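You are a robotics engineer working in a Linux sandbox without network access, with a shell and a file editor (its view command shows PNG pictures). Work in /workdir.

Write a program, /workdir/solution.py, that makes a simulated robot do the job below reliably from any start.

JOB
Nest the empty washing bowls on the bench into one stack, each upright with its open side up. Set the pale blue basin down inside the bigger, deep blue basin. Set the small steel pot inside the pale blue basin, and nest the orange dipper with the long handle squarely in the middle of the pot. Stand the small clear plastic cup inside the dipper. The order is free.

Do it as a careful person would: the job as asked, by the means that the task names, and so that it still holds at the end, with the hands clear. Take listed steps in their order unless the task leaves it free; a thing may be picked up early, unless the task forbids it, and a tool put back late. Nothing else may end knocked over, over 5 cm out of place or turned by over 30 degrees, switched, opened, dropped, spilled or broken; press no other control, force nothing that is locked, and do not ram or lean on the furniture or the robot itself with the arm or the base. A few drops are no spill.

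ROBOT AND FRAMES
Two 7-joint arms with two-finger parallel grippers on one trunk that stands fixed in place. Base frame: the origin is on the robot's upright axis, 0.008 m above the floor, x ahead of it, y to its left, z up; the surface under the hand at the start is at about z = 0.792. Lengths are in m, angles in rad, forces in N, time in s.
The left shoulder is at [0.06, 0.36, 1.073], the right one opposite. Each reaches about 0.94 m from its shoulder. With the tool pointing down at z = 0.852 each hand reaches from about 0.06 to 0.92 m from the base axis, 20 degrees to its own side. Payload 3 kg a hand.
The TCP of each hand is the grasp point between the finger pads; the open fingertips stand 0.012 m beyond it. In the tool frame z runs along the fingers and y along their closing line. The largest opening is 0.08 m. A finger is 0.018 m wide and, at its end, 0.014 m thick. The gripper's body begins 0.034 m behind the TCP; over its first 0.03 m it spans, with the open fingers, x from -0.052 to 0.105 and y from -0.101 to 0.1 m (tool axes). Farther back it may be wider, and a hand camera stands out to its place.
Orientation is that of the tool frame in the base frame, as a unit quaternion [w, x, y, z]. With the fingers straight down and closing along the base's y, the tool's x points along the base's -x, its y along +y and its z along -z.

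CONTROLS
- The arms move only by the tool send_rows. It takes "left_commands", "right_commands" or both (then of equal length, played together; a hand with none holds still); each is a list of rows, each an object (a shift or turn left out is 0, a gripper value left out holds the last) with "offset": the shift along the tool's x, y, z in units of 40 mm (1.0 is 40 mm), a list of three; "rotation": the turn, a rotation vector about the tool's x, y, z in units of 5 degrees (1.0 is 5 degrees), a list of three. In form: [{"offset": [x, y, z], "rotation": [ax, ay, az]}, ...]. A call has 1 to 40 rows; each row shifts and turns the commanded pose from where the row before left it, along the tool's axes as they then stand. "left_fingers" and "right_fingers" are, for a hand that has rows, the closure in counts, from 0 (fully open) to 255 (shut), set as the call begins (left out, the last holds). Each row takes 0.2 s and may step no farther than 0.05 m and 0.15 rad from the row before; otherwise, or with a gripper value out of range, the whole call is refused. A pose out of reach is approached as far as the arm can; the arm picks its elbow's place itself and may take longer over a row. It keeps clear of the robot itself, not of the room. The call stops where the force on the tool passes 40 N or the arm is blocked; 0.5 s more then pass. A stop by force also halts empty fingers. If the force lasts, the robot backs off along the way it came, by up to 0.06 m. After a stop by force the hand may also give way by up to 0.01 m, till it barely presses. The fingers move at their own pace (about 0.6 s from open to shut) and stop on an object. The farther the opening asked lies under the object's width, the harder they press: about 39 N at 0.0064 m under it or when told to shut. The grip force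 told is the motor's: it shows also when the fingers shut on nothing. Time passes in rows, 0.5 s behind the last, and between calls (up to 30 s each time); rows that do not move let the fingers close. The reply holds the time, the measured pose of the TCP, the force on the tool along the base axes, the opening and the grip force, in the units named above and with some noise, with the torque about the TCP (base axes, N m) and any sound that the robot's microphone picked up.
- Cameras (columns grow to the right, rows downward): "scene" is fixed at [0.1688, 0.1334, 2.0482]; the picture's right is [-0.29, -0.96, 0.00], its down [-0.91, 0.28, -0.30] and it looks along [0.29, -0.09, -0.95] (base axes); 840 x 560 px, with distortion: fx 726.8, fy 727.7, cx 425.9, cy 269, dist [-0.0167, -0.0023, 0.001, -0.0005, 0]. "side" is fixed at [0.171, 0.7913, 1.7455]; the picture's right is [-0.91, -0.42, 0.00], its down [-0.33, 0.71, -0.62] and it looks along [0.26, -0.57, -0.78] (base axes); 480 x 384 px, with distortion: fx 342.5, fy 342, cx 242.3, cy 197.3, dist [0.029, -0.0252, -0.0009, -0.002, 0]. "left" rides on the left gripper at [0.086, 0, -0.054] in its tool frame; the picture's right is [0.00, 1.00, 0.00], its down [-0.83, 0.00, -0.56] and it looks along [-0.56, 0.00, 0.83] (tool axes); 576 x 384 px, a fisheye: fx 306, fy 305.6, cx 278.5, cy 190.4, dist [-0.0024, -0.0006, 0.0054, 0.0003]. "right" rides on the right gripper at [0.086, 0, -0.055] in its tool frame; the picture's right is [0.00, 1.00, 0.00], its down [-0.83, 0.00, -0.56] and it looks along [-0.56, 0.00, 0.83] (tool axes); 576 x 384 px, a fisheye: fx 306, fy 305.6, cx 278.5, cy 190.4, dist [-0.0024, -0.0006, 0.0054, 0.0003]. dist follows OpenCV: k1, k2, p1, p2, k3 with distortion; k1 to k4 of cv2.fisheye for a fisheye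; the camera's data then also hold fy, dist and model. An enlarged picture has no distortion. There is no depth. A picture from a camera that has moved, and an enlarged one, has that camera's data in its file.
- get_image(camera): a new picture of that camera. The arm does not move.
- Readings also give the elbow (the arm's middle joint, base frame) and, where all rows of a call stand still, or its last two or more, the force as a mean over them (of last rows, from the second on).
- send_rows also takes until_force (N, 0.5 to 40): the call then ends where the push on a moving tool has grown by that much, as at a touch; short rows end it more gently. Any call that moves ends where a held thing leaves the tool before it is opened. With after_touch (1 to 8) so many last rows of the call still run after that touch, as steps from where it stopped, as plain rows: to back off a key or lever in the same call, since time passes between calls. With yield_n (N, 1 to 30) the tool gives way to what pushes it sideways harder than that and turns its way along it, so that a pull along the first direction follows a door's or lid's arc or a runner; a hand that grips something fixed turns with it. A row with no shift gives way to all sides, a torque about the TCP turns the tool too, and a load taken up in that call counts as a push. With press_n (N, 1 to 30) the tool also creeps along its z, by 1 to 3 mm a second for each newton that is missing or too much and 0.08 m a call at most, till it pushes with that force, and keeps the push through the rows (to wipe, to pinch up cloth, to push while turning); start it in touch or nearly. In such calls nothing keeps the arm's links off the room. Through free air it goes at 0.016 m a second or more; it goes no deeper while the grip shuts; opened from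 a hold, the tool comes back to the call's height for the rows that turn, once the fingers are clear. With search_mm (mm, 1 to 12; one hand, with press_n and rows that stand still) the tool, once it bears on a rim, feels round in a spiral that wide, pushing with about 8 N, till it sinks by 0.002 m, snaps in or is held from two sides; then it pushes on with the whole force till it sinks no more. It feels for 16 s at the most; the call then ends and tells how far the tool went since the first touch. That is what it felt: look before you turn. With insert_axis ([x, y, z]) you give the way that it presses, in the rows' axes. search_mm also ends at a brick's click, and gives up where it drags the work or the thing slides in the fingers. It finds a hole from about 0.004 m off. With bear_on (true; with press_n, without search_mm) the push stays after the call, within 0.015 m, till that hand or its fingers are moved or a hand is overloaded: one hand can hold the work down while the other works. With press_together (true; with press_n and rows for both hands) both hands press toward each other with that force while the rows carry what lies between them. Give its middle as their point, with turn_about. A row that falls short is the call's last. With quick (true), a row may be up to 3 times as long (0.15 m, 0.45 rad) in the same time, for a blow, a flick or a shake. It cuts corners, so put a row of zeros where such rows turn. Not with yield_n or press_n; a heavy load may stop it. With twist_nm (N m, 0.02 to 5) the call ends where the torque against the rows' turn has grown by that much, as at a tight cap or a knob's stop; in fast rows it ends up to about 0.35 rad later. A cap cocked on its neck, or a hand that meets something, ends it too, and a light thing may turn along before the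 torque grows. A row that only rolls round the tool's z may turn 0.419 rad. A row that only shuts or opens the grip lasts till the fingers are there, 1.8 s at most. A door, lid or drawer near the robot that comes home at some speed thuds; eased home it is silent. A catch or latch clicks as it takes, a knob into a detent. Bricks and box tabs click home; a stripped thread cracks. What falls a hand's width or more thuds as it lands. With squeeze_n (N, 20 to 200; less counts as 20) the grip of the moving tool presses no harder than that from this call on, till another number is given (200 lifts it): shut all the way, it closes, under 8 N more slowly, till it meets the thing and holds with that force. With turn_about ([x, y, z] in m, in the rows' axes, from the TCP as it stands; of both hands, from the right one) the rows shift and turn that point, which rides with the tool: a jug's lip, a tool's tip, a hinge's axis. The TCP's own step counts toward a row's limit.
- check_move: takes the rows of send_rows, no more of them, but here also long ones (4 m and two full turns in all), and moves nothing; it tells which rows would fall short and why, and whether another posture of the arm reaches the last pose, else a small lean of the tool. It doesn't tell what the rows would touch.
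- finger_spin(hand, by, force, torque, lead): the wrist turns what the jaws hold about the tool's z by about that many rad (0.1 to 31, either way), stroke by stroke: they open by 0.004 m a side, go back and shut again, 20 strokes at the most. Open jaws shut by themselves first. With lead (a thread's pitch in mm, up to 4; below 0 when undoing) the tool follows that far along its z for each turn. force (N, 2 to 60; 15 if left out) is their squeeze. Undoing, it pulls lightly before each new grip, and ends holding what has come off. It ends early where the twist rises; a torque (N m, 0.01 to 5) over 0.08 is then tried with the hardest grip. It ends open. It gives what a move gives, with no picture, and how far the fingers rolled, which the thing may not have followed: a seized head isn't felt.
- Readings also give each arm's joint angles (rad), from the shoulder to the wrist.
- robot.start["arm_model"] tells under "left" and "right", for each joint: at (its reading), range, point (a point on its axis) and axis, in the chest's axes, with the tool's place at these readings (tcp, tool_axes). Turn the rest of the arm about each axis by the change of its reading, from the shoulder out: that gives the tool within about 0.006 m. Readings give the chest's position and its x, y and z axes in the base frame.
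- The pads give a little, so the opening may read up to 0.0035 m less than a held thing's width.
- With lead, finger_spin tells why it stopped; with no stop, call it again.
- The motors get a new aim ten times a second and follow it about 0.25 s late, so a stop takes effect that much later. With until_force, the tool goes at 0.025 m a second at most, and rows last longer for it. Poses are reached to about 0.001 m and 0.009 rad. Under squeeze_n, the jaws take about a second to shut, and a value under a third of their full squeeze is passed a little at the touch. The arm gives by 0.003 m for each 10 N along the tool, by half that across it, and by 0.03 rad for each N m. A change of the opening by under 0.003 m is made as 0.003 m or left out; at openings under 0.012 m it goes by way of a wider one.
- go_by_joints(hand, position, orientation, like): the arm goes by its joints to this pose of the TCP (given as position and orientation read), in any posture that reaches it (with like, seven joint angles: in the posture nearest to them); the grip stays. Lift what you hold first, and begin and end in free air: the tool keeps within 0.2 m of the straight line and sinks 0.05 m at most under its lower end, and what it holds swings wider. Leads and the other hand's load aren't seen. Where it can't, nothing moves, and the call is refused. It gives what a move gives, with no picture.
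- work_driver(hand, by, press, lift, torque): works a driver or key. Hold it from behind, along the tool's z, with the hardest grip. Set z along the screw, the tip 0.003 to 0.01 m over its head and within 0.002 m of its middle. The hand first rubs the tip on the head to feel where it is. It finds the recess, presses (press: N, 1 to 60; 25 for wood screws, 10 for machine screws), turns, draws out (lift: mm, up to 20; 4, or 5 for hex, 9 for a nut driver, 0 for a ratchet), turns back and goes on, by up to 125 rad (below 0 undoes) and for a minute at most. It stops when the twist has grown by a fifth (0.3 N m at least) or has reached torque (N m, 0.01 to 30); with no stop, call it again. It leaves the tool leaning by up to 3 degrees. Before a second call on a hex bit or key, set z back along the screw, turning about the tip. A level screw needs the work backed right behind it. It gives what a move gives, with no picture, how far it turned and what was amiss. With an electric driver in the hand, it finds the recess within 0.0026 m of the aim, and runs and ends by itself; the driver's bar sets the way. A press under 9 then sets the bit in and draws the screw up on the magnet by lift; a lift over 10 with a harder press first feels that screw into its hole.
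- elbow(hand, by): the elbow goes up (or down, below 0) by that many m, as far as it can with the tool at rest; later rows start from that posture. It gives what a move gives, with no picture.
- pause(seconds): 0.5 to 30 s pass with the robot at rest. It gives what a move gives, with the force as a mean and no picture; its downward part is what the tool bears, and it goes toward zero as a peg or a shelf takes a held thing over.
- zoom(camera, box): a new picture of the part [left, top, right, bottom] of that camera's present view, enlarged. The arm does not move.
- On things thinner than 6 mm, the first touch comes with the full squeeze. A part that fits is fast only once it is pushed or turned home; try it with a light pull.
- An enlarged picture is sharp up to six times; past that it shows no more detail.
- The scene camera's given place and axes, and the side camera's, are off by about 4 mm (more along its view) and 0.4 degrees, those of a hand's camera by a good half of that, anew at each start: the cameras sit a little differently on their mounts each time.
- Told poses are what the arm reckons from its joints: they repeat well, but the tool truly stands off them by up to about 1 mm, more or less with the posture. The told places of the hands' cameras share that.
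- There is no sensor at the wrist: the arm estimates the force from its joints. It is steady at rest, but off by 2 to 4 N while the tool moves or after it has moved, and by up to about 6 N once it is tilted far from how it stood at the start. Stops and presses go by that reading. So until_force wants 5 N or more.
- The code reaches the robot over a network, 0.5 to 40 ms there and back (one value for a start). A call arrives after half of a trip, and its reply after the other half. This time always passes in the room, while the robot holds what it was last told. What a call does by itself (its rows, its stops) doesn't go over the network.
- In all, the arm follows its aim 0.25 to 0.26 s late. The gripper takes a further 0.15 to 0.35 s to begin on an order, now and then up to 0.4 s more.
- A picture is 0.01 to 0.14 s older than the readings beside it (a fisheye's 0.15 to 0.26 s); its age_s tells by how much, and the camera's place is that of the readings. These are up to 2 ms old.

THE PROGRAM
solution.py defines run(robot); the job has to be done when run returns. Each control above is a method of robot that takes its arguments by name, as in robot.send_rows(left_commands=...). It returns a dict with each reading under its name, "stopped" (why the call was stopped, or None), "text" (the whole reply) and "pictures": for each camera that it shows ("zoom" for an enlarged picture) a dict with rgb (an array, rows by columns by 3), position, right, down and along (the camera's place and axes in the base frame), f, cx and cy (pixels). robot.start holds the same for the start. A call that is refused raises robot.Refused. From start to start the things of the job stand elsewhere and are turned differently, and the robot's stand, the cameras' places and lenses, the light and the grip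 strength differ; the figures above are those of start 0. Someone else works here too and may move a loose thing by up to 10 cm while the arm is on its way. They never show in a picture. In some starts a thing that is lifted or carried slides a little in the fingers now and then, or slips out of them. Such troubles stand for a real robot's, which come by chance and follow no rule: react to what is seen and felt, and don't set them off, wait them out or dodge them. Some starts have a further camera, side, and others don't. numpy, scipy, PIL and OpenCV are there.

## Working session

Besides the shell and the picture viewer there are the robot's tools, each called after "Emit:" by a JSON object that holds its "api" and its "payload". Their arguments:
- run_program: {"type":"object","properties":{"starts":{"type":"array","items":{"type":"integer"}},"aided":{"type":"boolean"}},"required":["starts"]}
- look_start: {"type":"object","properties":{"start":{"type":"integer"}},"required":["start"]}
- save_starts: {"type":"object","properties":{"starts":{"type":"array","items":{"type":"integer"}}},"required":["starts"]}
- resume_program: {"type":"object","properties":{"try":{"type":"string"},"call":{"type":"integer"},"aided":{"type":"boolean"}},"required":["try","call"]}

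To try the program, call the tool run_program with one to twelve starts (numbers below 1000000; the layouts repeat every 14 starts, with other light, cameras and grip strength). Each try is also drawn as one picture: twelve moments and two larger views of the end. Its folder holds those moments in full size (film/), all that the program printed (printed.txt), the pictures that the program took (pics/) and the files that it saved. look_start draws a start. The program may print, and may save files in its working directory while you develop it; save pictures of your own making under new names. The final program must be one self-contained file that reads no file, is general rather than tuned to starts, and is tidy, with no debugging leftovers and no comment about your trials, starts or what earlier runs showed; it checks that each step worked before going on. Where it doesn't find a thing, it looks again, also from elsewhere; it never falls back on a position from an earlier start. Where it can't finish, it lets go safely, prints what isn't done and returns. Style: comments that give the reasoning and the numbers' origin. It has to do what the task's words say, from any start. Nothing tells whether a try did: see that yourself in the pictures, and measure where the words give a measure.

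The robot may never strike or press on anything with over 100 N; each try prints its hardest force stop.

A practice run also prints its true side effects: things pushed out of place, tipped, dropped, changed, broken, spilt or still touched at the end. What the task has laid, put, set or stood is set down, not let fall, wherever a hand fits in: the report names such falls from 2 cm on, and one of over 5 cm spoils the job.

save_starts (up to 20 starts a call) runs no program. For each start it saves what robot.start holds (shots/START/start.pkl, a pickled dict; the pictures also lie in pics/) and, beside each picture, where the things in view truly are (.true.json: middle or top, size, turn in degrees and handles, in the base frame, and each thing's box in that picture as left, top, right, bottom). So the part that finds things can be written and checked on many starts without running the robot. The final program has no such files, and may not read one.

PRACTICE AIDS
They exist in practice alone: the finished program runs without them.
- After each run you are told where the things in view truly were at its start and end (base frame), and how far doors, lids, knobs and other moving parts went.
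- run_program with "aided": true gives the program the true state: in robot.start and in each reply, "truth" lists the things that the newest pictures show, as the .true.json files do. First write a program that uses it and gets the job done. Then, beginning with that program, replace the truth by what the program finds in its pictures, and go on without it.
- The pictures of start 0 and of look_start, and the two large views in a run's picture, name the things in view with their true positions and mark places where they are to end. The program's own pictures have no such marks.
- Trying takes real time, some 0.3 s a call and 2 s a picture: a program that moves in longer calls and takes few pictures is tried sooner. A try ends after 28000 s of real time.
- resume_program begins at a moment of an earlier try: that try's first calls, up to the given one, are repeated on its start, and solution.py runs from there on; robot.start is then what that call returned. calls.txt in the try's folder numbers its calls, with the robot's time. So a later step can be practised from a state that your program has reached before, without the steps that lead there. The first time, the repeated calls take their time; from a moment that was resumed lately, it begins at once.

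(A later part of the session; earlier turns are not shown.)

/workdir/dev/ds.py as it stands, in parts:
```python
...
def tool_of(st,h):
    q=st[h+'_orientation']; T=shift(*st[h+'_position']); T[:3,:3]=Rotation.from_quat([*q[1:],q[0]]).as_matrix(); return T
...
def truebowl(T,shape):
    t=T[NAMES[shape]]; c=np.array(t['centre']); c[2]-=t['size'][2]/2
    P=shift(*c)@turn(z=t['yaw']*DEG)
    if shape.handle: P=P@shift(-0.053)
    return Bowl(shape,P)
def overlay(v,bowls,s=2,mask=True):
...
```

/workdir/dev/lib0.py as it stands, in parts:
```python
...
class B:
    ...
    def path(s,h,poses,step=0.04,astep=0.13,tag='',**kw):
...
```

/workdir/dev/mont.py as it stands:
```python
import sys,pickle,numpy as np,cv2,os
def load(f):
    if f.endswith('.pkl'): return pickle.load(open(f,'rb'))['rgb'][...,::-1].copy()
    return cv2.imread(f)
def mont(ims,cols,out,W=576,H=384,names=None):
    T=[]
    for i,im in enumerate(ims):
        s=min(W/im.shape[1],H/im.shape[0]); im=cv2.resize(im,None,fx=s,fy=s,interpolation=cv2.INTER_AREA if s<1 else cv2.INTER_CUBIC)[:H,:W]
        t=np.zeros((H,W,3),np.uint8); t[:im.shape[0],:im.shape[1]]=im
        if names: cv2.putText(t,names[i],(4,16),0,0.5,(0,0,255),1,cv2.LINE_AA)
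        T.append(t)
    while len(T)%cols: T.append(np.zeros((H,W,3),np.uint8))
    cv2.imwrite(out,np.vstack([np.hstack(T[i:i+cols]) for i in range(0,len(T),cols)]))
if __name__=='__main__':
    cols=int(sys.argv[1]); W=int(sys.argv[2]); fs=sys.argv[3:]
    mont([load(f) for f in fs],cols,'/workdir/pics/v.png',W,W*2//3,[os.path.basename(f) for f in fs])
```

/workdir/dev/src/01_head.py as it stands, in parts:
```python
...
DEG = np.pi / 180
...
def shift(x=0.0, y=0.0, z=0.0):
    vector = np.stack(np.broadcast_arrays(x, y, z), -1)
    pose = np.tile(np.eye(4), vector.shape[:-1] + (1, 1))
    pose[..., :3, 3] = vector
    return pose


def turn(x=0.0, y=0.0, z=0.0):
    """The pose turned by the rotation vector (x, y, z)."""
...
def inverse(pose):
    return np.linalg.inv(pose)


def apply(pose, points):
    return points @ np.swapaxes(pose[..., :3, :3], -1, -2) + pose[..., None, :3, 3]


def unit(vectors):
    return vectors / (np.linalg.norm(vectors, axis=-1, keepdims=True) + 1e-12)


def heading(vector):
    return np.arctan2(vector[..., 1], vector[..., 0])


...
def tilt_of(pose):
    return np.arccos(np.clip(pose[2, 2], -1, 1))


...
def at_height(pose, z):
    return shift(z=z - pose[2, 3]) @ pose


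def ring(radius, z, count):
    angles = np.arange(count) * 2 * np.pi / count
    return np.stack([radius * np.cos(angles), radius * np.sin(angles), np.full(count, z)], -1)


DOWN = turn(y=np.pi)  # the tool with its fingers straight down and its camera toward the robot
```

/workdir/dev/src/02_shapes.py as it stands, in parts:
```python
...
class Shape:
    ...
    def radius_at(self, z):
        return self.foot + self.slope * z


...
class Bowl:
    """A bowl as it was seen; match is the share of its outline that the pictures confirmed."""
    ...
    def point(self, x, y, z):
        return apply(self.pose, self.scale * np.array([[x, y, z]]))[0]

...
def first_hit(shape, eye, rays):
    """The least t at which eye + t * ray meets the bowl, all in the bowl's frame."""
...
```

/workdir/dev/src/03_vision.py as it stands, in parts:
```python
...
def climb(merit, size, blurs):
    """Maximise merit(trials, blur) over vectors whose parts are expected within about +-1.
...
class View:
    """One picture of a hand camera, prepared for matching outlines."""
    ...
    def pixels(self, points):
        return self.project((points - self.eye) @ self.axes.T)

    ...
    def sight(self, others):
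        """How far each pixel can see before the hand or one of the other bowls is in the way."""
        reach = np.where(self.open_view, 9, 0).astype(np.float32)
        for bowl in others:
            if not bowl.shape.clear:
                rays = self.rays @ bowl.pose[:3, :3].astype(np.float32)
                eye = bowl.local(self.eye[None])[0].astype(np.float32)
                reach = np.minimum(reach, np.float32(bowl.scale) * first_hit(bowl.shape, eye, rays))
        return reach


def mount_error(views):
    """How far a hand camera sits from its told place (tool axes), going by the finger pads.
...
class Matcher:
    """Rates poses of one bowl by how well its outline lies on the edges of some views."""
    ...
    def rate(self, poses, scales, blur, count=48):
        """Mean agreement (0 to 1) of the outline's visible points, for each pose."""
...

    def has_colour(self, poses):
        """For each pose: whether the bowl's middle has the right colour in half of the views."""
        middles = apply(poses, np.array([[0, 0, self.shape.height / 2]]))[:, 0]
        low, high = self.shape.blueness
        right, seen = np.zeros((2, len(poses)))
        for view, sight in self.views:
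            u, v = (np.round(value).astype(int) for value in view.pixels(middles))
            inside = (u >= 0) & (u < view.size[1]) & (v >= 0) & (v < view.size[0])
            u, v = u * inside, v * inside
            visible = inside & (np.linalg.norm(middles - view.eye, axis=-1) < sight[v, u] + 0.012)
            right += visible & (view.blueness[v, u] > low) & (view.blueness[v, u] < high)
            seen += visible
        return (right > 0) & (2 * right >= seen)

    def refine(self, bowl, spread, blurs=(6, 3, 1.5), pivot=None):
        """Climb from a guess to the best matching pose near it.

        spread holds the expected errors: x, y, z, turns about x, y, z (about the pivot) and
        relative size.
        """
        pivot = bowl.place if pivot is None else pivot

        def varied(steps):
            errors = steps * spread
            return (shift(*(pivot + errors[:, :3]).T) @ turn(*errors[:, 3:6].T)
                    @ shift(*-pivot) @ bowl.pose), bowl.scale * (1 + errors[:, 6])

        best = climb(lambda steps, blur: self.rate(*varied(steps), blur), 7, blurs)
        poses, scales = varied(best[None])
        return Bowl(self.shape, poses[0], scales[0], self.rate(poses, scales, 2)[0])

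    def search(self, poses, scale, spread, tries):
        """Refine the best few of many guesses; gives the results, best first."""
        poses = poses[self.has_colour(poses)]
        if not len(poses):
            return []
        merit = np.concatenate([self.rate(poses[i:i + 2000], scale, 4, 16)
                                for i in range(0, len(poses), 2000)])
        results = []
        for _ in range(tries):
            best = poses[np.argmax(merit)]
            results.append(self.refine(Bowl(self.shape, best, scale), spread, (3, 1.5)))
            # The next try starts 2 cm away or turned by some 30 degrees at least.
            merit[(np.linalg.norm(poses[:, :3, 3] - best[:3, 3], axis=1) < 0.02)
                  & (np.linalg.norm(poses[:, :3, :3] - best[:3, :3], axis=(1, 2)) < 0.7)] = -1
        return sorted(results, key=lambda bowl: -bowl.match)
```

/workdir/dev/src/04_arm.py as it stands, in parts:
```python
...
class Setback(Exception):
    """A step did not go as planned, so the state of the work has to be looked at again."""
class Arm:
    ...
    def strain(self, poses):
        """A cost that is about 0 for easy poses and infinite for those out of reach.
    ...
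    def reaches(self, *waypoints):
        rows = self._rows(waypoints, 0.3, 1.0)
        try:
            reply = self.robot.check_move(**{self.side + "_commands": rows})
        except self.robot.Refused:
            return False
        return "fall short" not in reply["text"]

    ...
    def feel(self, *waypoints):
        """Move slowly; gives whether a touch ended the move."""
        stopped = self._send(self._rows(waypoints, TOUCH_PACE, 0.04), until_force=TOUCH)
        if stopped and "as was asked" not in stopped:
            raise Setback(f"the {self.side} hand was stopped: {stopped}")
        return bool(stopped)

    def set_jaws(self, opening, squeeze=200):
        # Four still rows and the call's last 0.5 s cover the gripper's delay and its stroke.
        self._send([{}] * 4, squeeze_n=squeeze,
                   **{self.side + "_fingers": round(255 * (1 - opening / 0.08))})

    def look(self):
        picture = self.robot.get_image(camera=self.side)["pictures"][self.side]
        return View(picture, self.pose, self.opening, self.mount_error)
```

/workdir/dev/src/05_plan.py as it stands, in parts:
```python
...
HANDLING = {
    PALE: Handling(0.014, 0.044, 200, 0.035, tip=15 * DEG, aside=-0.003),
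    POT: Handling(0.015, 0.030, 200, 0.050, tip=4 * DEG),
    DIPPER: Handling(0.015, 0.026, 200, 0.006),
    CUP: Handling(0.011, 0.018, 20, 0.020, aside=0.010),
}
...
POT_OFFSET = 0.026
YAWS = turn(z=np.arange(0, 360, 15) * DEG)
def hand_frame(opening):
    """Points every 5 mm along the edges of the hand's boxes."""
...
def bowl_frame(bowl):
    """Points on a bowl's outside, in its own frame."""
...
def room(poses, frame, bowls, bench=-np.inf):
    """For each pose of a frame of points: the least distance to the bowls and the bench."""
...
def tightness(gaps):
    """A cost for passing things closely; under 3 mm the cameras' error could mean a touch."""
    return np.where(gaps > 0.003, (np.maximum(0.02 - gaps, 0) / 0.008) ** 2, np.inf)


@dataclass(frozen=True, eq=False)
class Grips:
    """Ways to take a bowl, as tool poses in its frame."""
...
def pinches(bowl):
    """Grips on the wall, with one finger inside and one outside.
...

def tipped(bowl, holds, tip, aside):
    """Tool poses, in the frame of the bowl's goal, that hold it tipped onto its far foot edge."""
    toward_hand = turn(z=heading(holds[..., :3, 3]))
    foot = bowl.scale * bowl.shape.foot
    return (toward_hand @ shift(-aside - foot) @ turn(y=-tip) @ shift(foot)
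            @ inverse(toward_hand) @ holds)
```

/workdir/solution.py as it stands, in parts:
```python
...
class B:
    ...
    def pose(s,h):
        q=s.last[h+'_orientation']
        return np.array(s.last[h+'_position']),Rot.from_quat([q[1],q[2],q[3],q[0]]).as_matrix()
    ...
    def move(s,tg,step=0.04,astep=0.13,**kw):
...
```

```bash
cd /workdir/dev && python - <<'E'
s=open('src/05_plan.py').read()
a=s.index('def tipped(')
s=s[:a]+'''def tipped(bowl, holds, tip, aside, roll=0.0):
    """Tool poses, in the frame of the bowl's goal, that hold it tipped onto its far foot edge."""
    tcp = np.moveaxis(holds[..., :3, 3], -1, 0)
    toward_hand = turn(z=heading(holds[..., :3, 3]))
    foot = bowl.scale * bowl.shape.foot
    tipping = toward_hand @ shift(-aside - foot) @ turn(y=-tip) @ shift(foot) @ inverse(toward_hand)
    rolling = shift(*tcp) @ toward_hand @ turn(y=-roll) @ inverse(toward_hand) @ shift(*-tcp)
    return tipping @ rolling @ holds


'''
s=s.replace('aside=-0.003','aside=-0.012')
open('src/05_plan.py','w').write(s)
s=open('src/03_vision.py').read()
s=s.replace('''first_hit(bowl.shape, eye, rays))
        return reach
''','''first_hit(bowl.shape, eye, rays))
        # Widened a little, so that a bowl in front does not lend its edges to one behind.
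        return cv2.erode(reach, np.ones((5, 5), np.uint8))
''')
s+='''FAIR, GOOD = 0.40, 0.52  # a true fit matches 0.55 to 0.8, a chance one mostly under 0.4
UPRIGHT = 6 * DEG


def spread_of(xy=0.0, z=0.0, tilt=0.0, yaw=0.0, size=0.0):
    return np.array([xy, xy, z, tilt, tilt, yaw, size])


class Scene:
    """What is known of the bench and the bowls."""

    def __init__(self):
        self.bench = 0.80  # a first guess from the robot's description; the first views measure it
        self.bowls = {}
        self.first_seen = {}

    def others(self, shape):
        return [bowl for bowl in self.bowls.values() if bowl.shape is not shape]

    def support(self, shape, x, y):
        """The height on which a bowl stands at (x, y): the bench and the floors beneath it."""
        floors = [np.hypot(x - bowl.place[0], y - bowl.place[1]) < bowl.scale * bowl.shape.foot
                  for bowl in self.bowls.values() if bowl.shape.rim > shape.rim]
        return self.bench + FLOOR * np.sum(floors, axis=0)

    def _search(self, matcher, low, high):
        """The best fit of a bowl that stands anywhere between two corners."""
        shape, known = matcher.shape, self.first_seen.get(matcher.shape)
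        x, y = np.mgrid[low[0]:high[0]:0.008, low[1]:high[1]:0.008].reshape(2, -1)
        poses = shift(x, y, self.support(shape, x, y))
        if shape.handle:
            poses = poses[matcher.has_colour(poses), None] @ turn(z=np.arange(0, 360, 6) * DEG)
        spread = (spread_of(0.006, 0.003, yaw=0.06) if known
                  else spread_of(0.006, 0.008, yaw=0.06, size=0.03))
        return matcher.search(poses.reshape(-1, 4, 4), known.scale if known else 1.0, spread, 3)

    def find(self, shape, views):
        """Search the whole bench within the arms' reach; gives whether the bowl was found."""
        bowl = self._search(Matcher(shape, views, self.others(shape)), (0.2, -0.95), (0.95, 0.95))
        if bowl.match < GOOD:
            self.bowls.pop(shape, None)
            return False
        self.bowls[shape] = bowl
        if shape not in self.first_seen:
            self.first_seen[shape] = bowl
            self.bench = np.median([seen.place[2] for seen in self.first_seen.values()])
        return True

    def track(self, shape, views):
        """Measure a standing bowl again; gives how far it was from where it was thought to be."""
        before = self.bowls[shape]
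        matcher = Matcher(shape, views, self.others(shape))
        # One view cannot tell size from distance.
        size = 0.01 if len(views) > 1 else 0.0
        bowl = matcher.refine(before, spread_of(0.006, 0.003, yaw=0.06, size=size), (10, 5, 2.5, 1.5))
        if bowl.match < GOOD:  # someone may have moved it, by up to 0.1 m
            found = self._search(matcher, before.place - 0.12, before.place + 0.12)
            bowl = max(bowl, found, key=lambda fit: fit.match)
        if bowl.match < FAIR:
            raise Setback(f"the {shape.name} is not where it was expected")
        self.bowls[shape] = bowl
        return np.linalg.norm(bowl.place - before.place)


'''
s=s.replace('''gives the results, best first."""
        poses = poses[self.has_colour(poses)]
        if not len(poses):
            return []''','''gives the best result."""
        poses = poses[self.has_colour(poses)]
        if not len(poses):
            return Bowl(self.shape, np.eye(4))''').replace('''        return sorted(results, key=lambda bowl: -bowl.match)''','''        return max(results, key=lambda bowl: bowl.match)''')
open('src/03_vision.py','w').write(s)
E
cat > src/06_job.py <<'E'
# ---------------------------------------------------------------------------------------------
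# The job
# ---------------------------------------------------------------------------------------------

TRAVEL = 0.28  # over the bench: above every rim and bottle, with the wrist under the wall shelf
HOVER = shift(z=-0.05)  # back from a grip, where the fingertips are some 2 cm clear of the rim

# Where each hand looks from (ahead, to its own side, over the bench); the second round is for
# what the first did not show.
VIEWPOINTS = (((0.45, 0.55, 0.385), (0.45, 0.15, 0.385)),
              ((0.36, 0.78, 0.32), (0.62, 0.38, 0.30), (0.36, 0.05, 0.32)))

# The hand does not fit between the two basins' walls. So once the pale basin rests on its far
# foot edge, the hand rolls inward round the rim as it lowers the near side: (tip, aside, roll).
LOWERING = ((8 * DEG, 0.0, 24 * DEG), (5 * DEG, 0.004, 35 * DEG), (3 * DEG, 0.006, 43 * DEG),
            (1 * DEG, 0.008, 53 * DEG))


def beneath(shape):
    return ORDER[ORDER.index(shape) - 1]


@dataclass(eq=False)
class Load:
    """A bowl in a hand; hold is the tool's pose in the bowl's frame."""
    arm: Arm
    shape: Shape
    hold: np.ndarray
    gap: float


@dataclass(frozen=True, eq=False)
class Goal:
    """Where a bowl is to be put: poses that differ only in how it is turned."""
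    poses: np.ndarray
    in_stack: bool
    tip: float = 0.0
    aside: float = 0.0

    def tools(self, bowl, holds):
        """The tool's poses there, for each way of turning and each of the holds."""
        return self.poses[:, None] @ tipped(bowl, holds, self.tip, self.aside)


class Job:
    def __init__(self, robot):
        self.arms = [Arm(robot, "left"), Arm(robot, "right")]
        self.scene = Scene()
        self.load = None
        self.set_down = set()

    # Looking

    def survey(self):
        scene, views = self.scene, []
        missing = [shape for shape in ORDER if not (shape is POT and DIPPER in self.set_down)]
        for viewpoints in VIEWPOINTS:
            for arm in self.arms:
                views += self.look_around(arm, viewpoints)
            missing = [shape for shape in missing if not scene.find(shape, views)]
            if not missing:
                return

    def look_around(self, arm, viewpoints):
        self.make_way_for(arm)
        views = []
        for x, y, z in viewpoints:
            self.travel(arm, shift(x, arm.outward * y, self.scene.bench + z) @ DOWN @ turn(y=15 * DEG))
            views.append(arm.look())
        if arm.mount_error.any():
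            return views
        arm.mount_error = mount_error(views)
        return [View(view.picture, view.tool, view.opening, arm.mount_error) for view in views]

    def look_at_load(self):
        """Measure how the bowl hangs in the fingers; gives the view."""
        load, bowl = self.load, self.scene.bowls[self.load.shape]
        view = load.arm.look()
        matcher = Matcher(load.shape, [view], self.scene.others(load.shape))
        bowl = matcher.refine(replace(bowl, pose=view.tool @ inverse(load.hold)),
                              spread_of(0.002, 0.003, 0.05, 0.06), (10, 5, 2.5, 1.5), view.tool[:3, 3])
        if bowl.match < FAIR:
            raise Setback(f"the {load.shape.name} is not in the fingers")
        self.scene.bowls[load.shape] = bowl
        load.hold = inverse(bowl.pose) @ view.tool
        return view

    def is_nested(self, shape):
        bowl, under = (self.scene.bowls.get(each) for each in (shape, beneath(shape)))
        if bowl is None or under is None:
            return False
        offset = bowl.place - under.place
        return (tilt_of(bowl.pose) < UPRIGHT and abs(offset[2] - FLOOR) < 0.015
                and np.hypot(*offset[:2]) < HANDLING[shape].tolerance)

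    # Choosing

    def stack_goal(self, shape):
        how, place = HANDLING[shape], self.scene.bowls[beneath(shape)].place
        if shape is POT:
            # The handle will point toward the arm that brings the dipper, which shortens its reach.
            dipper = self.scene.bowls.get(DIPPER, self.scene.bowls[POT])
            shoulder = min((arm.shoulder for arm in self.arms),
                           key=lambda point: np.linalg.norm(point - dipper.place))
            place = place + POT_OFFSET * unit((place - shoulder) * (1, 1, 0))
        x, y, _ = place
        return Goal(shift(x, y, self.scene.support(shape, x, y)) @ YAWS, True, how.tip, how.aside)

    def bench_goal(self, shape):
        """A place for a change of grip, on the bench that the pot and the pale basin have left."""
        scene = self.scene
        shares = np.array([0.5, 0.75, 0.25, 1.0, 0.0])[:, None]
        x, y, _ = (shares * scene.first_seen[PALE].place + (1 - shares) * scene.first_seen[POT].place).T
        spots = shift(x, y, scene.bench)
        gaps = room(spots, bowl_frame(scene.bowls[shape]), scene.others(shape))
        return Goal(spots[np.argmax(np.minimum(gaps, 0.08))] @ YAWS, False)

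    def pick_costs(self, bowl, grips):
        scene, frame = self.scene, hand_frame(grips.gap)
        picks = bowl.pose @ grips.picks
        way_in = np.array([picks, picks @ shift(z=-0.02), picks @ HOVER])
        way_down = shift(z=np.array([[0.04], [0.08]])) @ way_in[-1]
        gaps = room(np.concatenate([way_in, way_down]), frame, scene.others(bowl.shape), scene.bench)
        free = room(way_in, frame, [bowl]).min(0) > 0.002
        return np.where(free, grips.costs + tightness(gaps.min(0)), np.inf)

    def put_costs(self, bowl, holds, gap, goal):
        others = self.scene.others(bowl.shape)
        costs = tightness(room(goal.tools(bowl, holds), hand_frame(gap), others, self.scene.bench))
        if bowl.shape.handle:
            frame = bowl_frame(bowl)
            handle = frame[frame[:, 0] > 1.5 * bowl.shape.rim]
            costs += tightness(room(goal.poses, handle, others))[:, None]
        return costs

    def choose(self, bowl):
        """The easiest arm and grip that serve both where the bowl is and where it is to go."""
        grips = pinches(bowl)
        pick_costs = self.pick_costs(bowl, grips)
        usable = np.isfinite(pick_costs)
        if usable.any():
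            picks, holds = bowl.pose @ grips.picks[usable], grips.holds[usable]
            for make_goal in (self.stack_goal, self.bench_goal):
                goal = make_goal(bowl.shape)
                puts = goal.tools(bowl, holds)
                shared = (pick_costs[usable] + self.put_costs(bowl, holds, grips.gap, goal)
                          + 0.2 * np.linalg.norm((puts - picks)[..., :3, :3], axis=(-2, -1)))
                costs = np.array([shared + arm.strain(picks) + arm.strain(self.high(picks))
                                  + arm.strain(puts) + arm.strain(self.high(puts)) for arm in self.arms])
                for a, turned, grip in cheapest(costs):
                    arm, pick, put = self.arms[a], picks[grip], puts[turned, grip]
                    self.make_way_for(arm)
                    if arm.reaches(self.high(pick), pick, self.high(pick), self.high(put), put):
                        return Load(arm, bowl.shape, holds[grip], grips.gap), inverse(bowl.pose) @ pick
        raise Setback(f"no grip on the {bowl.shape.name} is within reach")

    # Acting

    def high(self, pose):
        return at_height(pose, self.scene.bench + TRAVEL)

    def rise(self, arm):
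        if arm.pose[2, 3] < self.scene.bench + TRAVEL - 0.01:
            arm.move(self.high(arm.pose), pace=NEAR_PACE)

    def travel(self, arm, pose):
        if not np.allclose(arm.pose, pose, atol=0.02):
            self.rise(arm)
            arm.move(pose)

    def park(self, arm):
        self.travel(arm, self.high(shift(0.33, 0.62 * arm.outward) @ DOWN))

    def make_way_for(self, arm):
        self.park(self.arms[1 - self.arms.index(arm)])

    def pick(self, shape):
        scene = self.scene
        load, grip = self.choose(scene.bowls[shape])
        arm = load.arm

        def grip_pose():
            return scene.bowls[shape].pose @ grip

        arm.set_jaws(load.gap)
        self.travel(arm, self.high(grip_pose() @ HOVER))
        views = [arm.look()]
        if scene.track(shape, views) > 0.015:
            return
        arm.move(grip_pose() @ HOVER, pace=NEAR_PACE)
        if scene.track(shape, views + [arm.look()]) > 0.015:
            raise Setback(f"the {shape.name} has moved")
        if arm.feel(grip_pose() @ HOVER, grip_pose()):
            raise Setback(f"the hand met something on its way to the {shape.name}")
        self.set_down.discard(shape)
        self.load = load
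        arm.set_jaws(0, HANDLING[shape].squeeze)
        arm.move(shift(z=0.03) @ arm.pose, pace=NEAR_PACE)
        self.look_at_load()

    def put(self):
        scene, load = self.scene, self.load
        arm, shape = load.arm, load.shape
        make_goal, turned = self.choose_goal()

        def put_pose():
            return make_goal(shape).tools(scene.bowls[shape], load.hold[None])[turned, 0]

        bowl = scene.bowls[shape]
        hang = max(tool[2, 3] - apply(tool @ inverse(load.hold), bowl_frame(bowl))[:, 2].min()
                   for tool in (arm.pose, make_goal(shape).poses[turned] @ load.hold))
        height = scene.bowls[BIG].point(0, 0, BIG.height + 1.5 * BIG.lip)[2] + 0.025 + hang
        arm.move(at_height(arm.pose, height), pace=NEAR_PACE)
        arm.move(at_height(make_goal(shape).poses[turned] @ load.hold, height))
        view = self.look_at_load()
        in_stack = make_goal(shape).in_stack
        if in_stack:
            scene.track(beneath(shape), [view])
        level = make_goal(shape).poses[turned] @ load.hold
        above = {PALE: 0.03, POT: 0.03, DIPPER: 0.07, CUP: 0.10}[shape]
        arm.move(at_height(level, height), shift(z=0.12) @ level, shift(z=above) @ put_pose(), pace=NEAR_PACE)
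        view = self.look_at_load()
        if in_stack and shape in (DIPPER, CUP):
            scene.track(beneath(shape), [view])
        end = put_pose()
        arm.feel(shift(z=above) @ end, shift(z=-0.008) @ end)
        if arm.pose[2, 3] > end[2, 3] + 0.012:
            raise Setback(f"the {shape.name} met something on its way down")
        goal = make_goal(shape).poses[turned]
        if in_stack and shape is PALE:
            arm.set_jaws(0, 20)
            arm.move(*(goal @ tipped(bowl, load.hold, *stage) for stage in LOWERING), pace=0.006)
        arm.set_jaws(load.gap)
        self.load = None
        scene.bowls[shape] = replace(bowl, pose=goal)
        self.rise(arm)
        scene.track(shape, [arm.look()])
        if in_stack:
            self.set_down.add(shape)

    def choose_goal(self):
        load, bowl = self.load, self.scene.bowls[self.load.shape]
        for make_goal in (self.stack_goal, self.bench_goal):
            goal = make_goal(load.shape)
            puts = goal.tools(bowl, load.hold[None])
            costs = (self.put_costs(bowl, load.hold[None], load.gap, goal)
                     + 0.2 * np.linalg.norm((puts - load.arm.pose)[..., :3, :3], axis=(-2, -1))
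                     + load.arm.strain(puts) + load.arm.strain(self.high(puts)))
            for index in cheapest(costs):
                if load.arm.reaches(self.high(load.arm.pose), self.high(puts[index]), puts[index]):
                    return make_goal, index[0]
        raise Setback(f"no place for the {load.shape.name} is within reach")

    def undone(self):
        return [shape for shape in ORDER[1:] if not (shape in self.set_down and self.is_nested(shape))]

    def work(self):
        unsure = True
        for _ in range(12):
            try:
                if unsure:
                    if self.load:
                        self.load.arm.set_jaws(self.load.gap)
                        self.scene.bowls.pop(self.load.shape)
                        self.load = None
                    self.survey()
                    unsure = False
                if not self.undone():
                    break
                if self.undone()[0] not in self.scene.bowls:
                    break
                self.pick(self.undone()[0])
                if self.load:
                    self.put()
            except Setback as setback:
                print(f"Looking again: {setback}.")
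                unsure = True
        for arm in self.arms:
            self.park(arm)


def run(robot):
    job = Job(robot)
    job.work()
    for shape in job.undone():
        print(f"Not done: the {shape.name} is not nested in the {beneath(shape).name}.")
E
python - <<'E'
s=open('/workdir/dev/src/01_head.py').read()
s=s.replace("shift(z=z - pose[2, 3]) @ pose","shift(z=z - pose[..., 2, 3]) @ pose")
open('/workdir/dev/src/01_head.py','w').write(s)
s=open('/workdir/dev/src/05_plan.py').read()
s=s.replace('''@dataclass(frozen=True, eq=False)
class Grips:''','''def cheapest(costs):
    """Indices of a few finite costs to try in turn: the best ones, then ever less alike ones."""
    order = np.argsort(costs, axis=None)[:np.isfinite(costs).sum()]
    return [np.unravel_index(order[rank], costs.shape)
            for rank in (0, 1, 2, 4, 8, 16, 32, 64) if rank < len(order)]


@dataclass(frozen=True, eq=False)
class Grips:''')
open('/workdir/dev/src/05_plan.py','w').write(s)
s=open('/workdir/dev/src/03_vision.py').read()
s=s.replace('''        pivot = bowl.place if pivot is None else pivot
''','''        if pivot is None:
            pivot = bowl.place
            if not self.shape.handle and tilt_of(bowl.pose) < UPRIGHT:
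                spread = spread * (1, 1, 1, 1, 1, 0, 1)  # a round bowl shows no turn about its axis
''')
open('/workdir/dev/src/03_vision.py','w').write(s)
E
cat > wrap.py <<'E'


# ---- development wrapper: logs against the truth, saves the views ----
import pickle, time, contextlib, traceback, sys
_N={BIG:'big blue basin',PALE:'pale blue basin',POT:'steel pot',DIPPER:'orange water dipper',CUP:'clear dosing cup'}
class _Spy:
    def __init__(s,r):
        s.r=r; s.Refused=r.Refused; s.T={}; s.n=0; s.state=None; s.start=s.note(r.start)
    def note(s,o):
        for t in o.get('truth') or []: s.T[t['name']]=t
        if 'left_position' in o: s.state={k:v for k,v in o.items() if k not in('pictures','truth','text','arm_model')}
        return o
    def send_rows(s,**k):
        s.n+=1; o=s.note(s.r.send_rows(**k)); h='left' if 'left_commands' in k else 'right'
        print(f"#{s.n} t{o['clock']} {h[0]} n{len(k[h+'_commands'])}",{a:b for a,b in k.items() if 'commands' not in a} or '',np.round(o[h+'_position'],3),'F',o[h+'_wrist_force'],'op',o[h+'_opening'],o[h+'_grasp_force'],('STOP '+o['stopped'][:110]) if o['stopped'] else '',o.get('heard',''))
        return o
    def check_move(s,**k):
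        s.n+=1; o=s.note(s.r.check_move(**k)); print(f'#{s.n} check',o['text'][:200]); return o
    def get_image(s,camera):
        s.n+=1; o=s.note(s.r.get_image(camera=camera))
        p=dict(o['pictures'][camera]); p.pop('rgb')
        pickle.dump(dict(p,truth=dict(s.T),state=s.state,camera=camera,n=s.n),open(f'v{s.n:03d}.pkl','wb')); print(f'#{s.n} pic',camera); return o
    def __getattr__(s,name):
        def f(**k):
            s.n+=1; o=s.note(getattr(s.r,name)(**k)); print(f'#{s.n}',name,k); return o
        return f
def _err(b):
    if b is None: return 'none'
    t=_spy.T.get(_N[b.shape]); s=f"{b.shape.name[:6]} at {np.round(b.place,3)} tilt {tilt_of(b.pose)/DEG:.1f} s {b.scale:.3f} m {b.match:.2f}"
    if t:
        c=apply(b.pose,np.array([[0.053 if b.shape.handle else 0,0,t['size'][2]/2]]))[0]
        s+=f" | err {np.round((c-t['centre'])*1000,1)} truetilt {t['tilt']}"
    return s
def _hook(cls,name,show):
    f=getattr(cls,name)
    def g(self,*a,**k):
        t0=time.process_time()
        try: r=f(self,*a,**k)
        except Setback as e: print('   ',name,'SETBACK',e); raise
        print('   ',name,show(self,r,*a),f'({time.process_time()-t0:.1f}s)'); return r
    setattr(cls,name,g)
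_hook(Scene,'find',lambda s,r,sh,*a:_err(s.bowls.get(sh))+f' bench {s.bench:.4f}')
_hook(Scene,'track',lambda s,r,sh,*a:_err(s.bowls.get(sh)))
_hook(Matcher,'search',lambda s,r,*a:'   '+_err(r))
_hook(Job,'look_at_load',lambda s,r,*a:_err(s.scene.bowls[s.load.shape])+f' tcp r,z {np.hypot(*s.load.hold[:2,3]):.4f} {s.load.hold[2,3]:.4f}')
_hook(Job,'choose',lambda s,r,*a:f"{r[0].arm.side} az {heading((a[0].pose@r[1])[:3,3]-a[0].place)/DEG:.0f} z {np.round((a[0].pose@r[1])[:3,2],2)} x {np.round((a[0].pose@r[1])[:3,0],2)}")
_run=run
def run(robot):
    global _spy
    np.set_printoptions(suppress=True)
    _spy=_Spy(robot)
    with open('log.txt','w') as f, contextlib.redirect_stdout(f):
        try: _run(_spy)
        except Exception: traceback.print_exc(file=f); print('Not done: CRASH')
    for l in open('log.txt'):
        if l.startswith(('Looking','Not done')): print(l.strip()[:150])
E
cat > build.sh <<'E'
#!/bin/sh
# build.sh [dev] : concatenates the parts into solution.py
cd /workdir; cat dev/src/*.py > solution.py; for f in "$@"; do cat dev/$f.py >> solution.py; done; python -c "import ast;ast.parse(open('solution.py').read())"
E
chmod +x build.sh && ./build.sh wrap
```

```text
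(no output)
```

Emit:
{"api": "run_program", "payload": {"starts": [2], "aided": true}}

```text
start 2: the program ran to its end; ended at 107 s after 49 calls; force stops 0; side effects: pale basin was dropped, not set down; pale blue basin was let fall 17 cm into its place; picture: runs/009_start2/film.png
truly, at the start (base frame, m): pale blue basin middle [0.646, -0.243, 0.862], turned -85.0 degrees; big blue basin middle [0.573, 0.222, 0.885], turned -85.0 degrees; steel pot middle [0.413, -0.114, 0.822], turned -85.0 degrees; orange water dipper middle [0.44, -0.397, 0.842], turned -85.0 degrees; clear dosing cup middle [0.471, 0.654, 0.831], turned 90.0 degrees; toilet roll middle [0.916, 0.201, 1.504], turned -96.0 degrees; green spout cap middle [0.88, -0.352, 1.027], turned -95.0 degrees; conditioner bottle middle [0.869, 0.337, 1.554], turned -86.0 degrees; toilet roll middle [0.927, 0.07, 1.504], turned -85.0 degrees
truly, at the end (base frame, m): pale blue basin middle [0.563, 0.219, 0.866], turned -72.0 degrees; big blue basin middle [0.571, 0.22, 0.885], turned -85.0 degrees; steel pot middle [0.413, -0.114, 0.822], turned -85.0 degrees; orange water dipper middle [0.44, -0.397, 0.842], turned -85.0 degrees; clear dosing cup middle [0.471, 0.654, 0.831], turned 90.0 degrees; crumpled tissue middle [0.522, 0.797, 0.803], its own corners [[0.534, 0.745, 0.82], [0.519, 0.721, 0.796], [0.52, 0.871, 0.796], [0.527, 0.868, 0.822]], 29% lying open; blue bench drawer middle [0.444, 0.581, 0.665], slid to 0.0 (shut 0.0, open 0.33); crumpled tissue middle [0.614, 0.857, 0.832], its own corners [[0.629, 0.843, 0.796], [0.608, 0.795, 0.796], [0.561, 0.876, 0.879], [0.634, 0.934, 0.8]], 71% lying open
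truly, parts that move: yellow bench drawer slides from 0 (shut) to 330 (open) mm: 0 at the start, 0 to 0 on the way, 0 at the end; green bench drawer slides from 0 (shut) to 330 (open) mm: 0 at the start, 0 to 0 on the way, 0 at the end; spray bottle trigger turns from 0 (shut) to 20 (open) degrees: -0 at the start, -0 to -0 on the way, -0 at the end; blue bench drawer slides from 0 (shut) to 330 (open) mm: 0 at the start, 0 to 0 on the way, 0 at the end
Looking again: the big blue basin is not where it was expected.
Not done: CRASH
```

```bash
cd /workdir && cut -c1-190 runs/009_start2/log.txt; ls runs/009_start2/pics | tr '\n' ' '
```

```text
#1 t3.0 r n12  [ 0.33  -0.621  1.081] F [1.6, 0.9, 1.7] op 0.08 0.1  
#2 t6.6 l n12  [0.451 0.55  1.185] F [0.8, -0.3, 0.6] op 0.08 0.1  
#3 pic left
#4 t10.4 l n12  [0.452 0.152 1.184] F [1.7, 0.3, 0.4] op 0.08 0.0  
#5 pic left
#6 t14.8 l n15  [0.33  0.619 1.081] F [1.4, 0.5, 0.1] op 0.08 0.1  
#7 t16.4 r n5  [ 0.45  -0.548  1.184] F [0.6, 0.4, -1.9] op 0.08 0.1  
#8 pic right
#9 t19.3 r n12  [ 0.453 -0.15   1.185] F [1.0, -0.8, -1.8] op 0.08 0.1  
#10 pic right
    search    big bl at [0.571 0.222 0.799] tilt 0.0 s 0.997 m 0.79 | err [-1.8 -0.4  3.2] truetilt 0 (0.8s)
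    find big bl at [0.571 0.222 0.799] tilt 0.0 s 0.997 m 0.79 | err [-1.8 -0.4  3.2] truetilt 0 bench 0.7992 (0.8s)
    search    pale b at [ 0.644 -0.243  0.797] tilt 0.0 s 0.992 m 0.73 | err [-1.8 -0.4  0.7] truetilt 0 (1.0s)
    find pale b at [ 0.644 -0.243  0.797] tilt 0.0 s 0.992 m 0.73 | err [-1.8 -0.4  0.7] truetilt 0 bench 0.7982 (1.0s)
    search    steel  at [ 0.411 -0.114  0.798] tilt 0.0 s 0.980 m 0.72 | err [-1.6  0.   2.5] truetilt 0 (1.2s)
    find steel  at [ 0.411 -0.114  0.798] tilt 0.0 s 0.980 m 0.72 | err [-1.6  0.   2.5] truetilt 0 bench 0.7985 (1.3s)
    search    orange at [ 0.433 -0.342  0.798] tilt 0.0 s 0.992 m 0.69 | err [-2.1  1.9  2.4] truetilt 0 (2.9s)
    find orange at [ 0.433 -0.342  0.798] tilt 0.0 s 0.992 m 0.69 | err [-2.1  1.9  2.4] truetilt 0 bench 0.7984 (3.0s)
    search    clear  at [0.469 0.652 0.797] tilt 0.0 s 1.001 m 0.62 | err [-2.  -1.9  1.3] truetilt 0 (1.3s)
    find clear  at [0.469 0.652 0.797] tilt 0.0 s 1.001 m 0.62 | err [-2.  -1.9  1.3] truetilt 0 bench 0.7984 (1.4s)
#11 t33.0 r n15  [ 0.329 -0.62   1.077] F [-1.0, -0.2, 0.7] op 0.08 0.0  
#12 check every row is in reach
    choose left az 180 z [ 0.47 -0.   -0.88] x [ 0.  1. -0.] (1.9s)
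#13 t34.7 l n4 {'squeeze_n': 200, 'left_fingers': 115} [0.33  0.619 1.081] F [1.4, 0.4, 0.2] op 0.044 0.0  
#14 t40.2 l n25  [ 0.45  -0.244  1.078] F [0.9, 0.4, 0.8] op 0.044 0.0  
#15 pic left
    track pale b at [ 0.646 -0.249  0.801] tilt 0.0 s 0.992 m 0.62 | err [-0.1 -6.4  4.7] truetilt 0 (0.2s)
#16 t43.0 l n10  [ 0.455 -0.249  0.953] F [1.3, 0.1, 1.0] op 0.044 0.0  
#17 pic left
    track pale b at [ 0.65 -0.25  0.8 ] tilt 0.0 s 0.989 m 0.64 | err [ 3.6 -7.1  3.2] truetilt 0 (0.3s)
#18 t47.4 l n14 {'until_force': 6} [ 0.481 -0.25   0.907] F [1.5, -0.1, 0.8] op 0.044 0.0  
#19 t49.3 l n4 {'squeeze_n': 200, 'left_fingers': 255} [ 0.481 -0.25   0.907] F [2.2, -1.1, 2.6] op 0.0036 34.4  
#20 t50.4 l n3  [ 0.48  -0.25   0.936] F [1.5, -0.1, -2.1] op 0.0036 33.9  
#21 pic left
    look_at_load pale b at [ 0.652 -0.236  0.831] tilt 1.0 s 0.989 m 0.55 | err [ 8.8 -3.6  3.8] truetilt 2 tcp r,z 0.1718 0.1052 (0.2s)
#22 check every row is in reach
#23 t53.8 l n13  [ 0.48  -0.248  1.108] F [1.1, -0.5, -1.9] op 0.0036 33.6  
#24 t56.5 l n10  [0.45  0.099 1.108] F [1.2, 0.4, -1.1] op 0.0036 34.7  
#25 pic left
    look_at_load pale b at [0.57  0.221 1.001] tilt 1.0 s 0.989 m 0.55 | err [9.1 3.8 2.1] truetilt 1 tcp r,z 0.1721 0.1051 (0.2s)
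    search    big bl at [0.485 0.138 0.794] tilt 0.0 s 0.997 m 0.21 | err [-87.9 -84.   -2.4] truetilt 0 (0.2s)
    track SETBACK the big blue basin is not where it was expected
Looking again: the big blue basin is not where it was expected.
#26 t58.7 l n4 {'squeeze_n': 200, 'left_fingers': 115} [0.451 0.098 1.107] F [0.7, 0.4, -0.5] op 0.0436 0.1  thud
#27 t62.2 l n14  [0.451 0.55  1.183] F [0.8, 0.2, 0.1] op 0.0436 0.0  
#28 pic left
#29 t65.2 l n12  [0.448 0.15  1.182] F [0.1, 0.6, 1.5] op 0.0436 0.1  
#30 pic left
#31 t68.8 l n15  [0.329 0.62  1.077] F [1.4, 0.0, 0.2] op 0.0436 0.1  
#32 t71.3 r n6  [ 0.449 -0.55   1.183] F [1.7, 0.4, -0.5] op 0.08 0.0  
#33 pic right
#34 t74.2 r n12  [ 0.449 -0.151  1.181] F [0.7, -1.6, -0.6] op 0.08 0.0  
#35 pic right
    search    big bl at [0.714 0.432 0.795] tilt 0.0 s 0.997 m 0.26 | err [143.1 212.1  -1.3] truetilt 0 (0.7s)
    find none bench 0.7984 (0.8s)
    search    pale b at [0.561 0.216 0.803] tilt 0.0 s 0.992 m 0.71 | err [-1.6 -2.6  2.3] truetilt 0 (1.0s)
    find pale b at [0.561 0.216 0.803] tilt 0.0 s 0.992 m 0.71 | err [-1.6 -2.6  2.3] truetilt 0 bench 0.7984 (1.0s)
    search    steel  at [ 0.412 -0.114  0.799] tilt 0.0 s 0.980 m 0.70 | err [-1.4 -0.3  3.2] truetilt 0 (1.2s)
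    find steel  at [ 0.412 -0.114  0.799] tilt 0.0 s 0.980 m 0.70 | err [-1.4 -0.3  3.2] truetilt 0 bench 0.7984 (1.3s)
    search    orange at [ 0.433 -0.343  0.797] tilt 0.0 s 0.992 m 0.71 | err [-2.   1.5  0.7] truetilt 0 (2.9s)
    find orange at [ 0.433 -0.343  0.797] tilt 0.0 s 0.992 m 0.71 | err [-2.   1.5  0.7] truetilt 0 bench 0.7984 (2.9s)
    search    clear  at [0.468 0.652 0.794] tilt 0.0 s 1.001 m 0.64 | err [-2.7 -2.2 -2.3] truetilt 0 (1.3s)
    find clear  at [0.468 0.652 0.794] tilt 0.0 s 1.001 m 0.64 | err [-2.7 -2.2 -2.3] truetilt 0 bench 0.7984 (1.3s)
#36 t85.7 r n15  [ 0.332 -0.62   1.08 ] F [-0.7, -0.2, -0.4] op 0.08 0.0  
#37 t87.2 l n5  [0.359 0.78  1.119] F [-1.1, 0.5, 1.1] op 0.0436 0.1  
#38 pic left
#39 t90.6 l n14  [0.62  0.38  1.095] F [-0.2, 0.6, 0.6] op 0.0436 0.1  
#40 pic left
#41 t93.8 l n13  [0.36  0.049 1.12 ] F [0.7, 0.2, 0.5] op 0.0436 0.0  
#42 pic left
#43 t98.6 l n17  [0.33  0.62  1.074] F [0.4, 0.7, 0.7] op 0.0436 0.0  
#44 t100.1 r n5  [ 0.36  -0.781  1.118] F [-0.2, 0.9, -0.8] op 0.08 0.1  
#45 pic right
#46 t103.6 r n14  [ 0.62  -0.378  1.096] F [0.1, 0.5, 0.8] op 0.08 0.0  
#47 pic right
#48 t106.7 r n12  [ 0.36 -0.05  1.12] F [1.6, -0.4, -0.9] op 0.08 0.0  
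#49 pic right
    search    big bl at [0.727 0.428 0.806] tilt 0.0 s 0.997 m 0.18 | err [156.1 207.6  10.2] truetilt 0 (1.8s)
    find none bench 0.7984 (1.9s)
Traceback (most recent call last):
  File "solution.py", line 1098, in run
    try: _run(_spy)
         ~~~~^^^^^^
  File "solution.py", line 1043, in run
    job.work()
    ~~~~~~~~^^
  File "solution.py", line 1031, in work
    self.pick(self.undone()[0])
    ~~~~~~~~~^^^^^^^^^^^^^^^^^^
  File "solution.py", line 938, in pick
    load, grip = self.choose(scene.bowls[shape])
                 ~~~~~~~~~~~^^^^^^^^^^^^^^^^^^^^
  File "solution.py", line 1083, in g
    try: r=f(self,*a,**k)
           ~^^^^^^^^^^^^^
  File "solution.py", line 903, in choose
    goal = make_goal(bowl.shape)
  File "solution.py", line 858, in stack_goal
    how, place = HANDLING[shape], self.scene.bowls[beneath(shape)].place
                                  ~~~~~~~~~~~~~~~~^^^^^^^^^^^^^^^^
KeyError: Shape(name='big blue basin', foot=0.167, rim=0.24, height=0.165, lip=0.0085, blueness=(0.35, 1.0), handle=None, clear=False)
Not done: CRASH
000_left.json 000_left.png 000_right.json 000_right.png 000_scene.json 000_scene.png 000_side.json 000_side.png 004_left.json 004_left.png 006_left.json 006_left.png 010_right.json 010_right.png 012_right.json 012_right.png 019_left.json 019_left.png 021_left.json 021_left.png 026_left.json 026_left.png 031_left.json 031_left.png 035_left.json 035_left.png 037_left.json 037_left.png 041_right.json 041_right.png 044_right.json 044_right.png 048_left.json 048_left.png 050_left.json 050_left.png 053_left.json 053_left.png 057_right.json 057_right.png 059_right.json 059_right.png 062_right.json 062_right.png 
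```

```bash
cd /workdir/dev && wc -l src/* && python - <<'E'
s=open('src/03_vision.py').read()
a=s.index('    def has_colour('); b=s.index('    def search(')
s=s[:a]+'''    def has_colour(self, poses):
        """For each pose: whether half of some spots on the wall show the bowl's colour."""
        z = 0.8 * self.shape.height
        spots = apply(poses, ring(self.shape.radius_at(z) - 0.005, z, 6))
        low, high = self.shape.blueness
        right, seen = np.zeros((2, len(poses)))
        for view, sight in self.views:
            u, v = (np.round(value).astype(int) for value in view.pixels(spots))
            inside = (u >= 0) & (u < view.size[1]) & (v >= 0) & (v < view.size[0])
            u, v = u * inside, v * inside
            visible = inside & (np.linalg.norm(spots - view.eye, axis=-1) < sight[v, u] + 0.012)
            right += (visible & (view.blueness[v, u] > low) & (view.blueness[v, u] < high)).sum(1)
            seen += visible.sum(1)
        return (right > 0) & (2 * right >= seen)

    def refine(self, bowl, spread, blurs=(10, 5, 2.5, 1.5), frame=None):
        """Climb from a guess to the best matching pose near it.

        spread holds the expected errors: x, y, z, turns about x, y, z and relative size. They
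        count in the bowl's own frame unless another one is given.
        """
        frame = bowl.pose if frame is None else frame

        def varied(steps):
            errors = (steps * spread).T
            return (frame @ shift(*errors[:3]) @ turn(*errors[3:6]) @ inverse(frame) @ bowl.pose,
                    bowl.scale * (1 + errors[6]))

        best = climb(lambda steps, blur: self.rate(*varied(steps), blur), 7, blurs)
        poses, scales = varied(best[None])
        return Bowl(self.shape, poses[0], scales[0], self.rate(poses, scales, 2)[0])

'''+s[b:]
s=s.replace('spread_of(0.006, 0.003, yaw=0.06, size=size), (10, 5, 2.5, 1.5))','standing_spread(shape, 0.003, size))')
s=s.replace('''        spread = (spread_of(0.006, 0.003, yaw=0.06) if known
                  else spread_of(0.006, 0.008, yaw=0.06, size=0.03))
''','''        spread = standing_spread(shape, 0.003) if known else standing_spread(shape, 0.008, 0.03)
''')
s=s.replace('''def spread_of(xy=0.0, z=0.0, tilt=0.0, yaw=0.0, size=0.0):
    return np.array([xy, xy, z, tilt, tilt, yaw, size])
''','''def standing_spread(shape, z, size=0.0):
    return np.array([0.006, 0.006, z, 0, 0, 0.06 if shape.handle else 0, size])
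''')
open('src/03_vision.py','w').write(s)
s=open('src/06_job.py').read()
s=s.replace('spread_of(0.002, 0.003, 0.05, 0.06), (10, 5, 2.5, 1.5), view.tool[:3, 3])','(0.002, 0.0005, 0.003, 0.05, 0.05, 0.06, 0), frame=view.tool)')
open('src/06_job.py','w').write(s)
E
cat >> ds.py <<'E'

def runviews(d):
    if not os.path.isdir(d): d='/workdir/runs/'+d
    pn=[f for f in sorted(glob.glob(d+'/pics/*.png')) if not os.path.basename(f).startswith('000')]
    P=[]
    for f,g in zip(sorted(glob.glob(d+'/v*.pkl')),pn):
        p=pickle.load(open(f,'rb')); p['rgb']=np.ascontiguousarray(cv2.imread(g)[...,::-1]); P.append(p)
    def mk(p,m=(0,0,0)):
        h=p['camera']; v=View(p,tool_of(p['state'],h),p['state'][h+'_opening'],m); v.truth=p['truth']; v.hand=h; return v
    M={h:mount_error([mk(p) for p in [p for p in P if p['camera']==h][:2]]) for h in('left','right')}
    class D(dict):
        def __missing__(s,n): s[n]=mk([p for p in P if p['n']==n][0],M[[p for p in P if p['n']==n][0]['camera']]); return s[n]
    out=D(); out.ns=[p['n'] for p in P]; out.M=M
    return out
E
cat > t8.py <<'E'
from ds import *
V=runviews('009_start2'); ims=[]
for n in (15,17,21,25):
    v=V[n]; ims.append(overlay(v,[truebowl(v.truth,s) for s in (BIG,PALE)]))
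mont(ims,2,'/workdir/pics/v.png',960,640)
E
python t8.py
```

```text
   79 src/01_head.py
  125 src/02_shapes.py
  308 src/03_vision.py
  115 src/04_arm.py
  132 src/05_plan.py
  286 src/06_job.py
 1045 total
```

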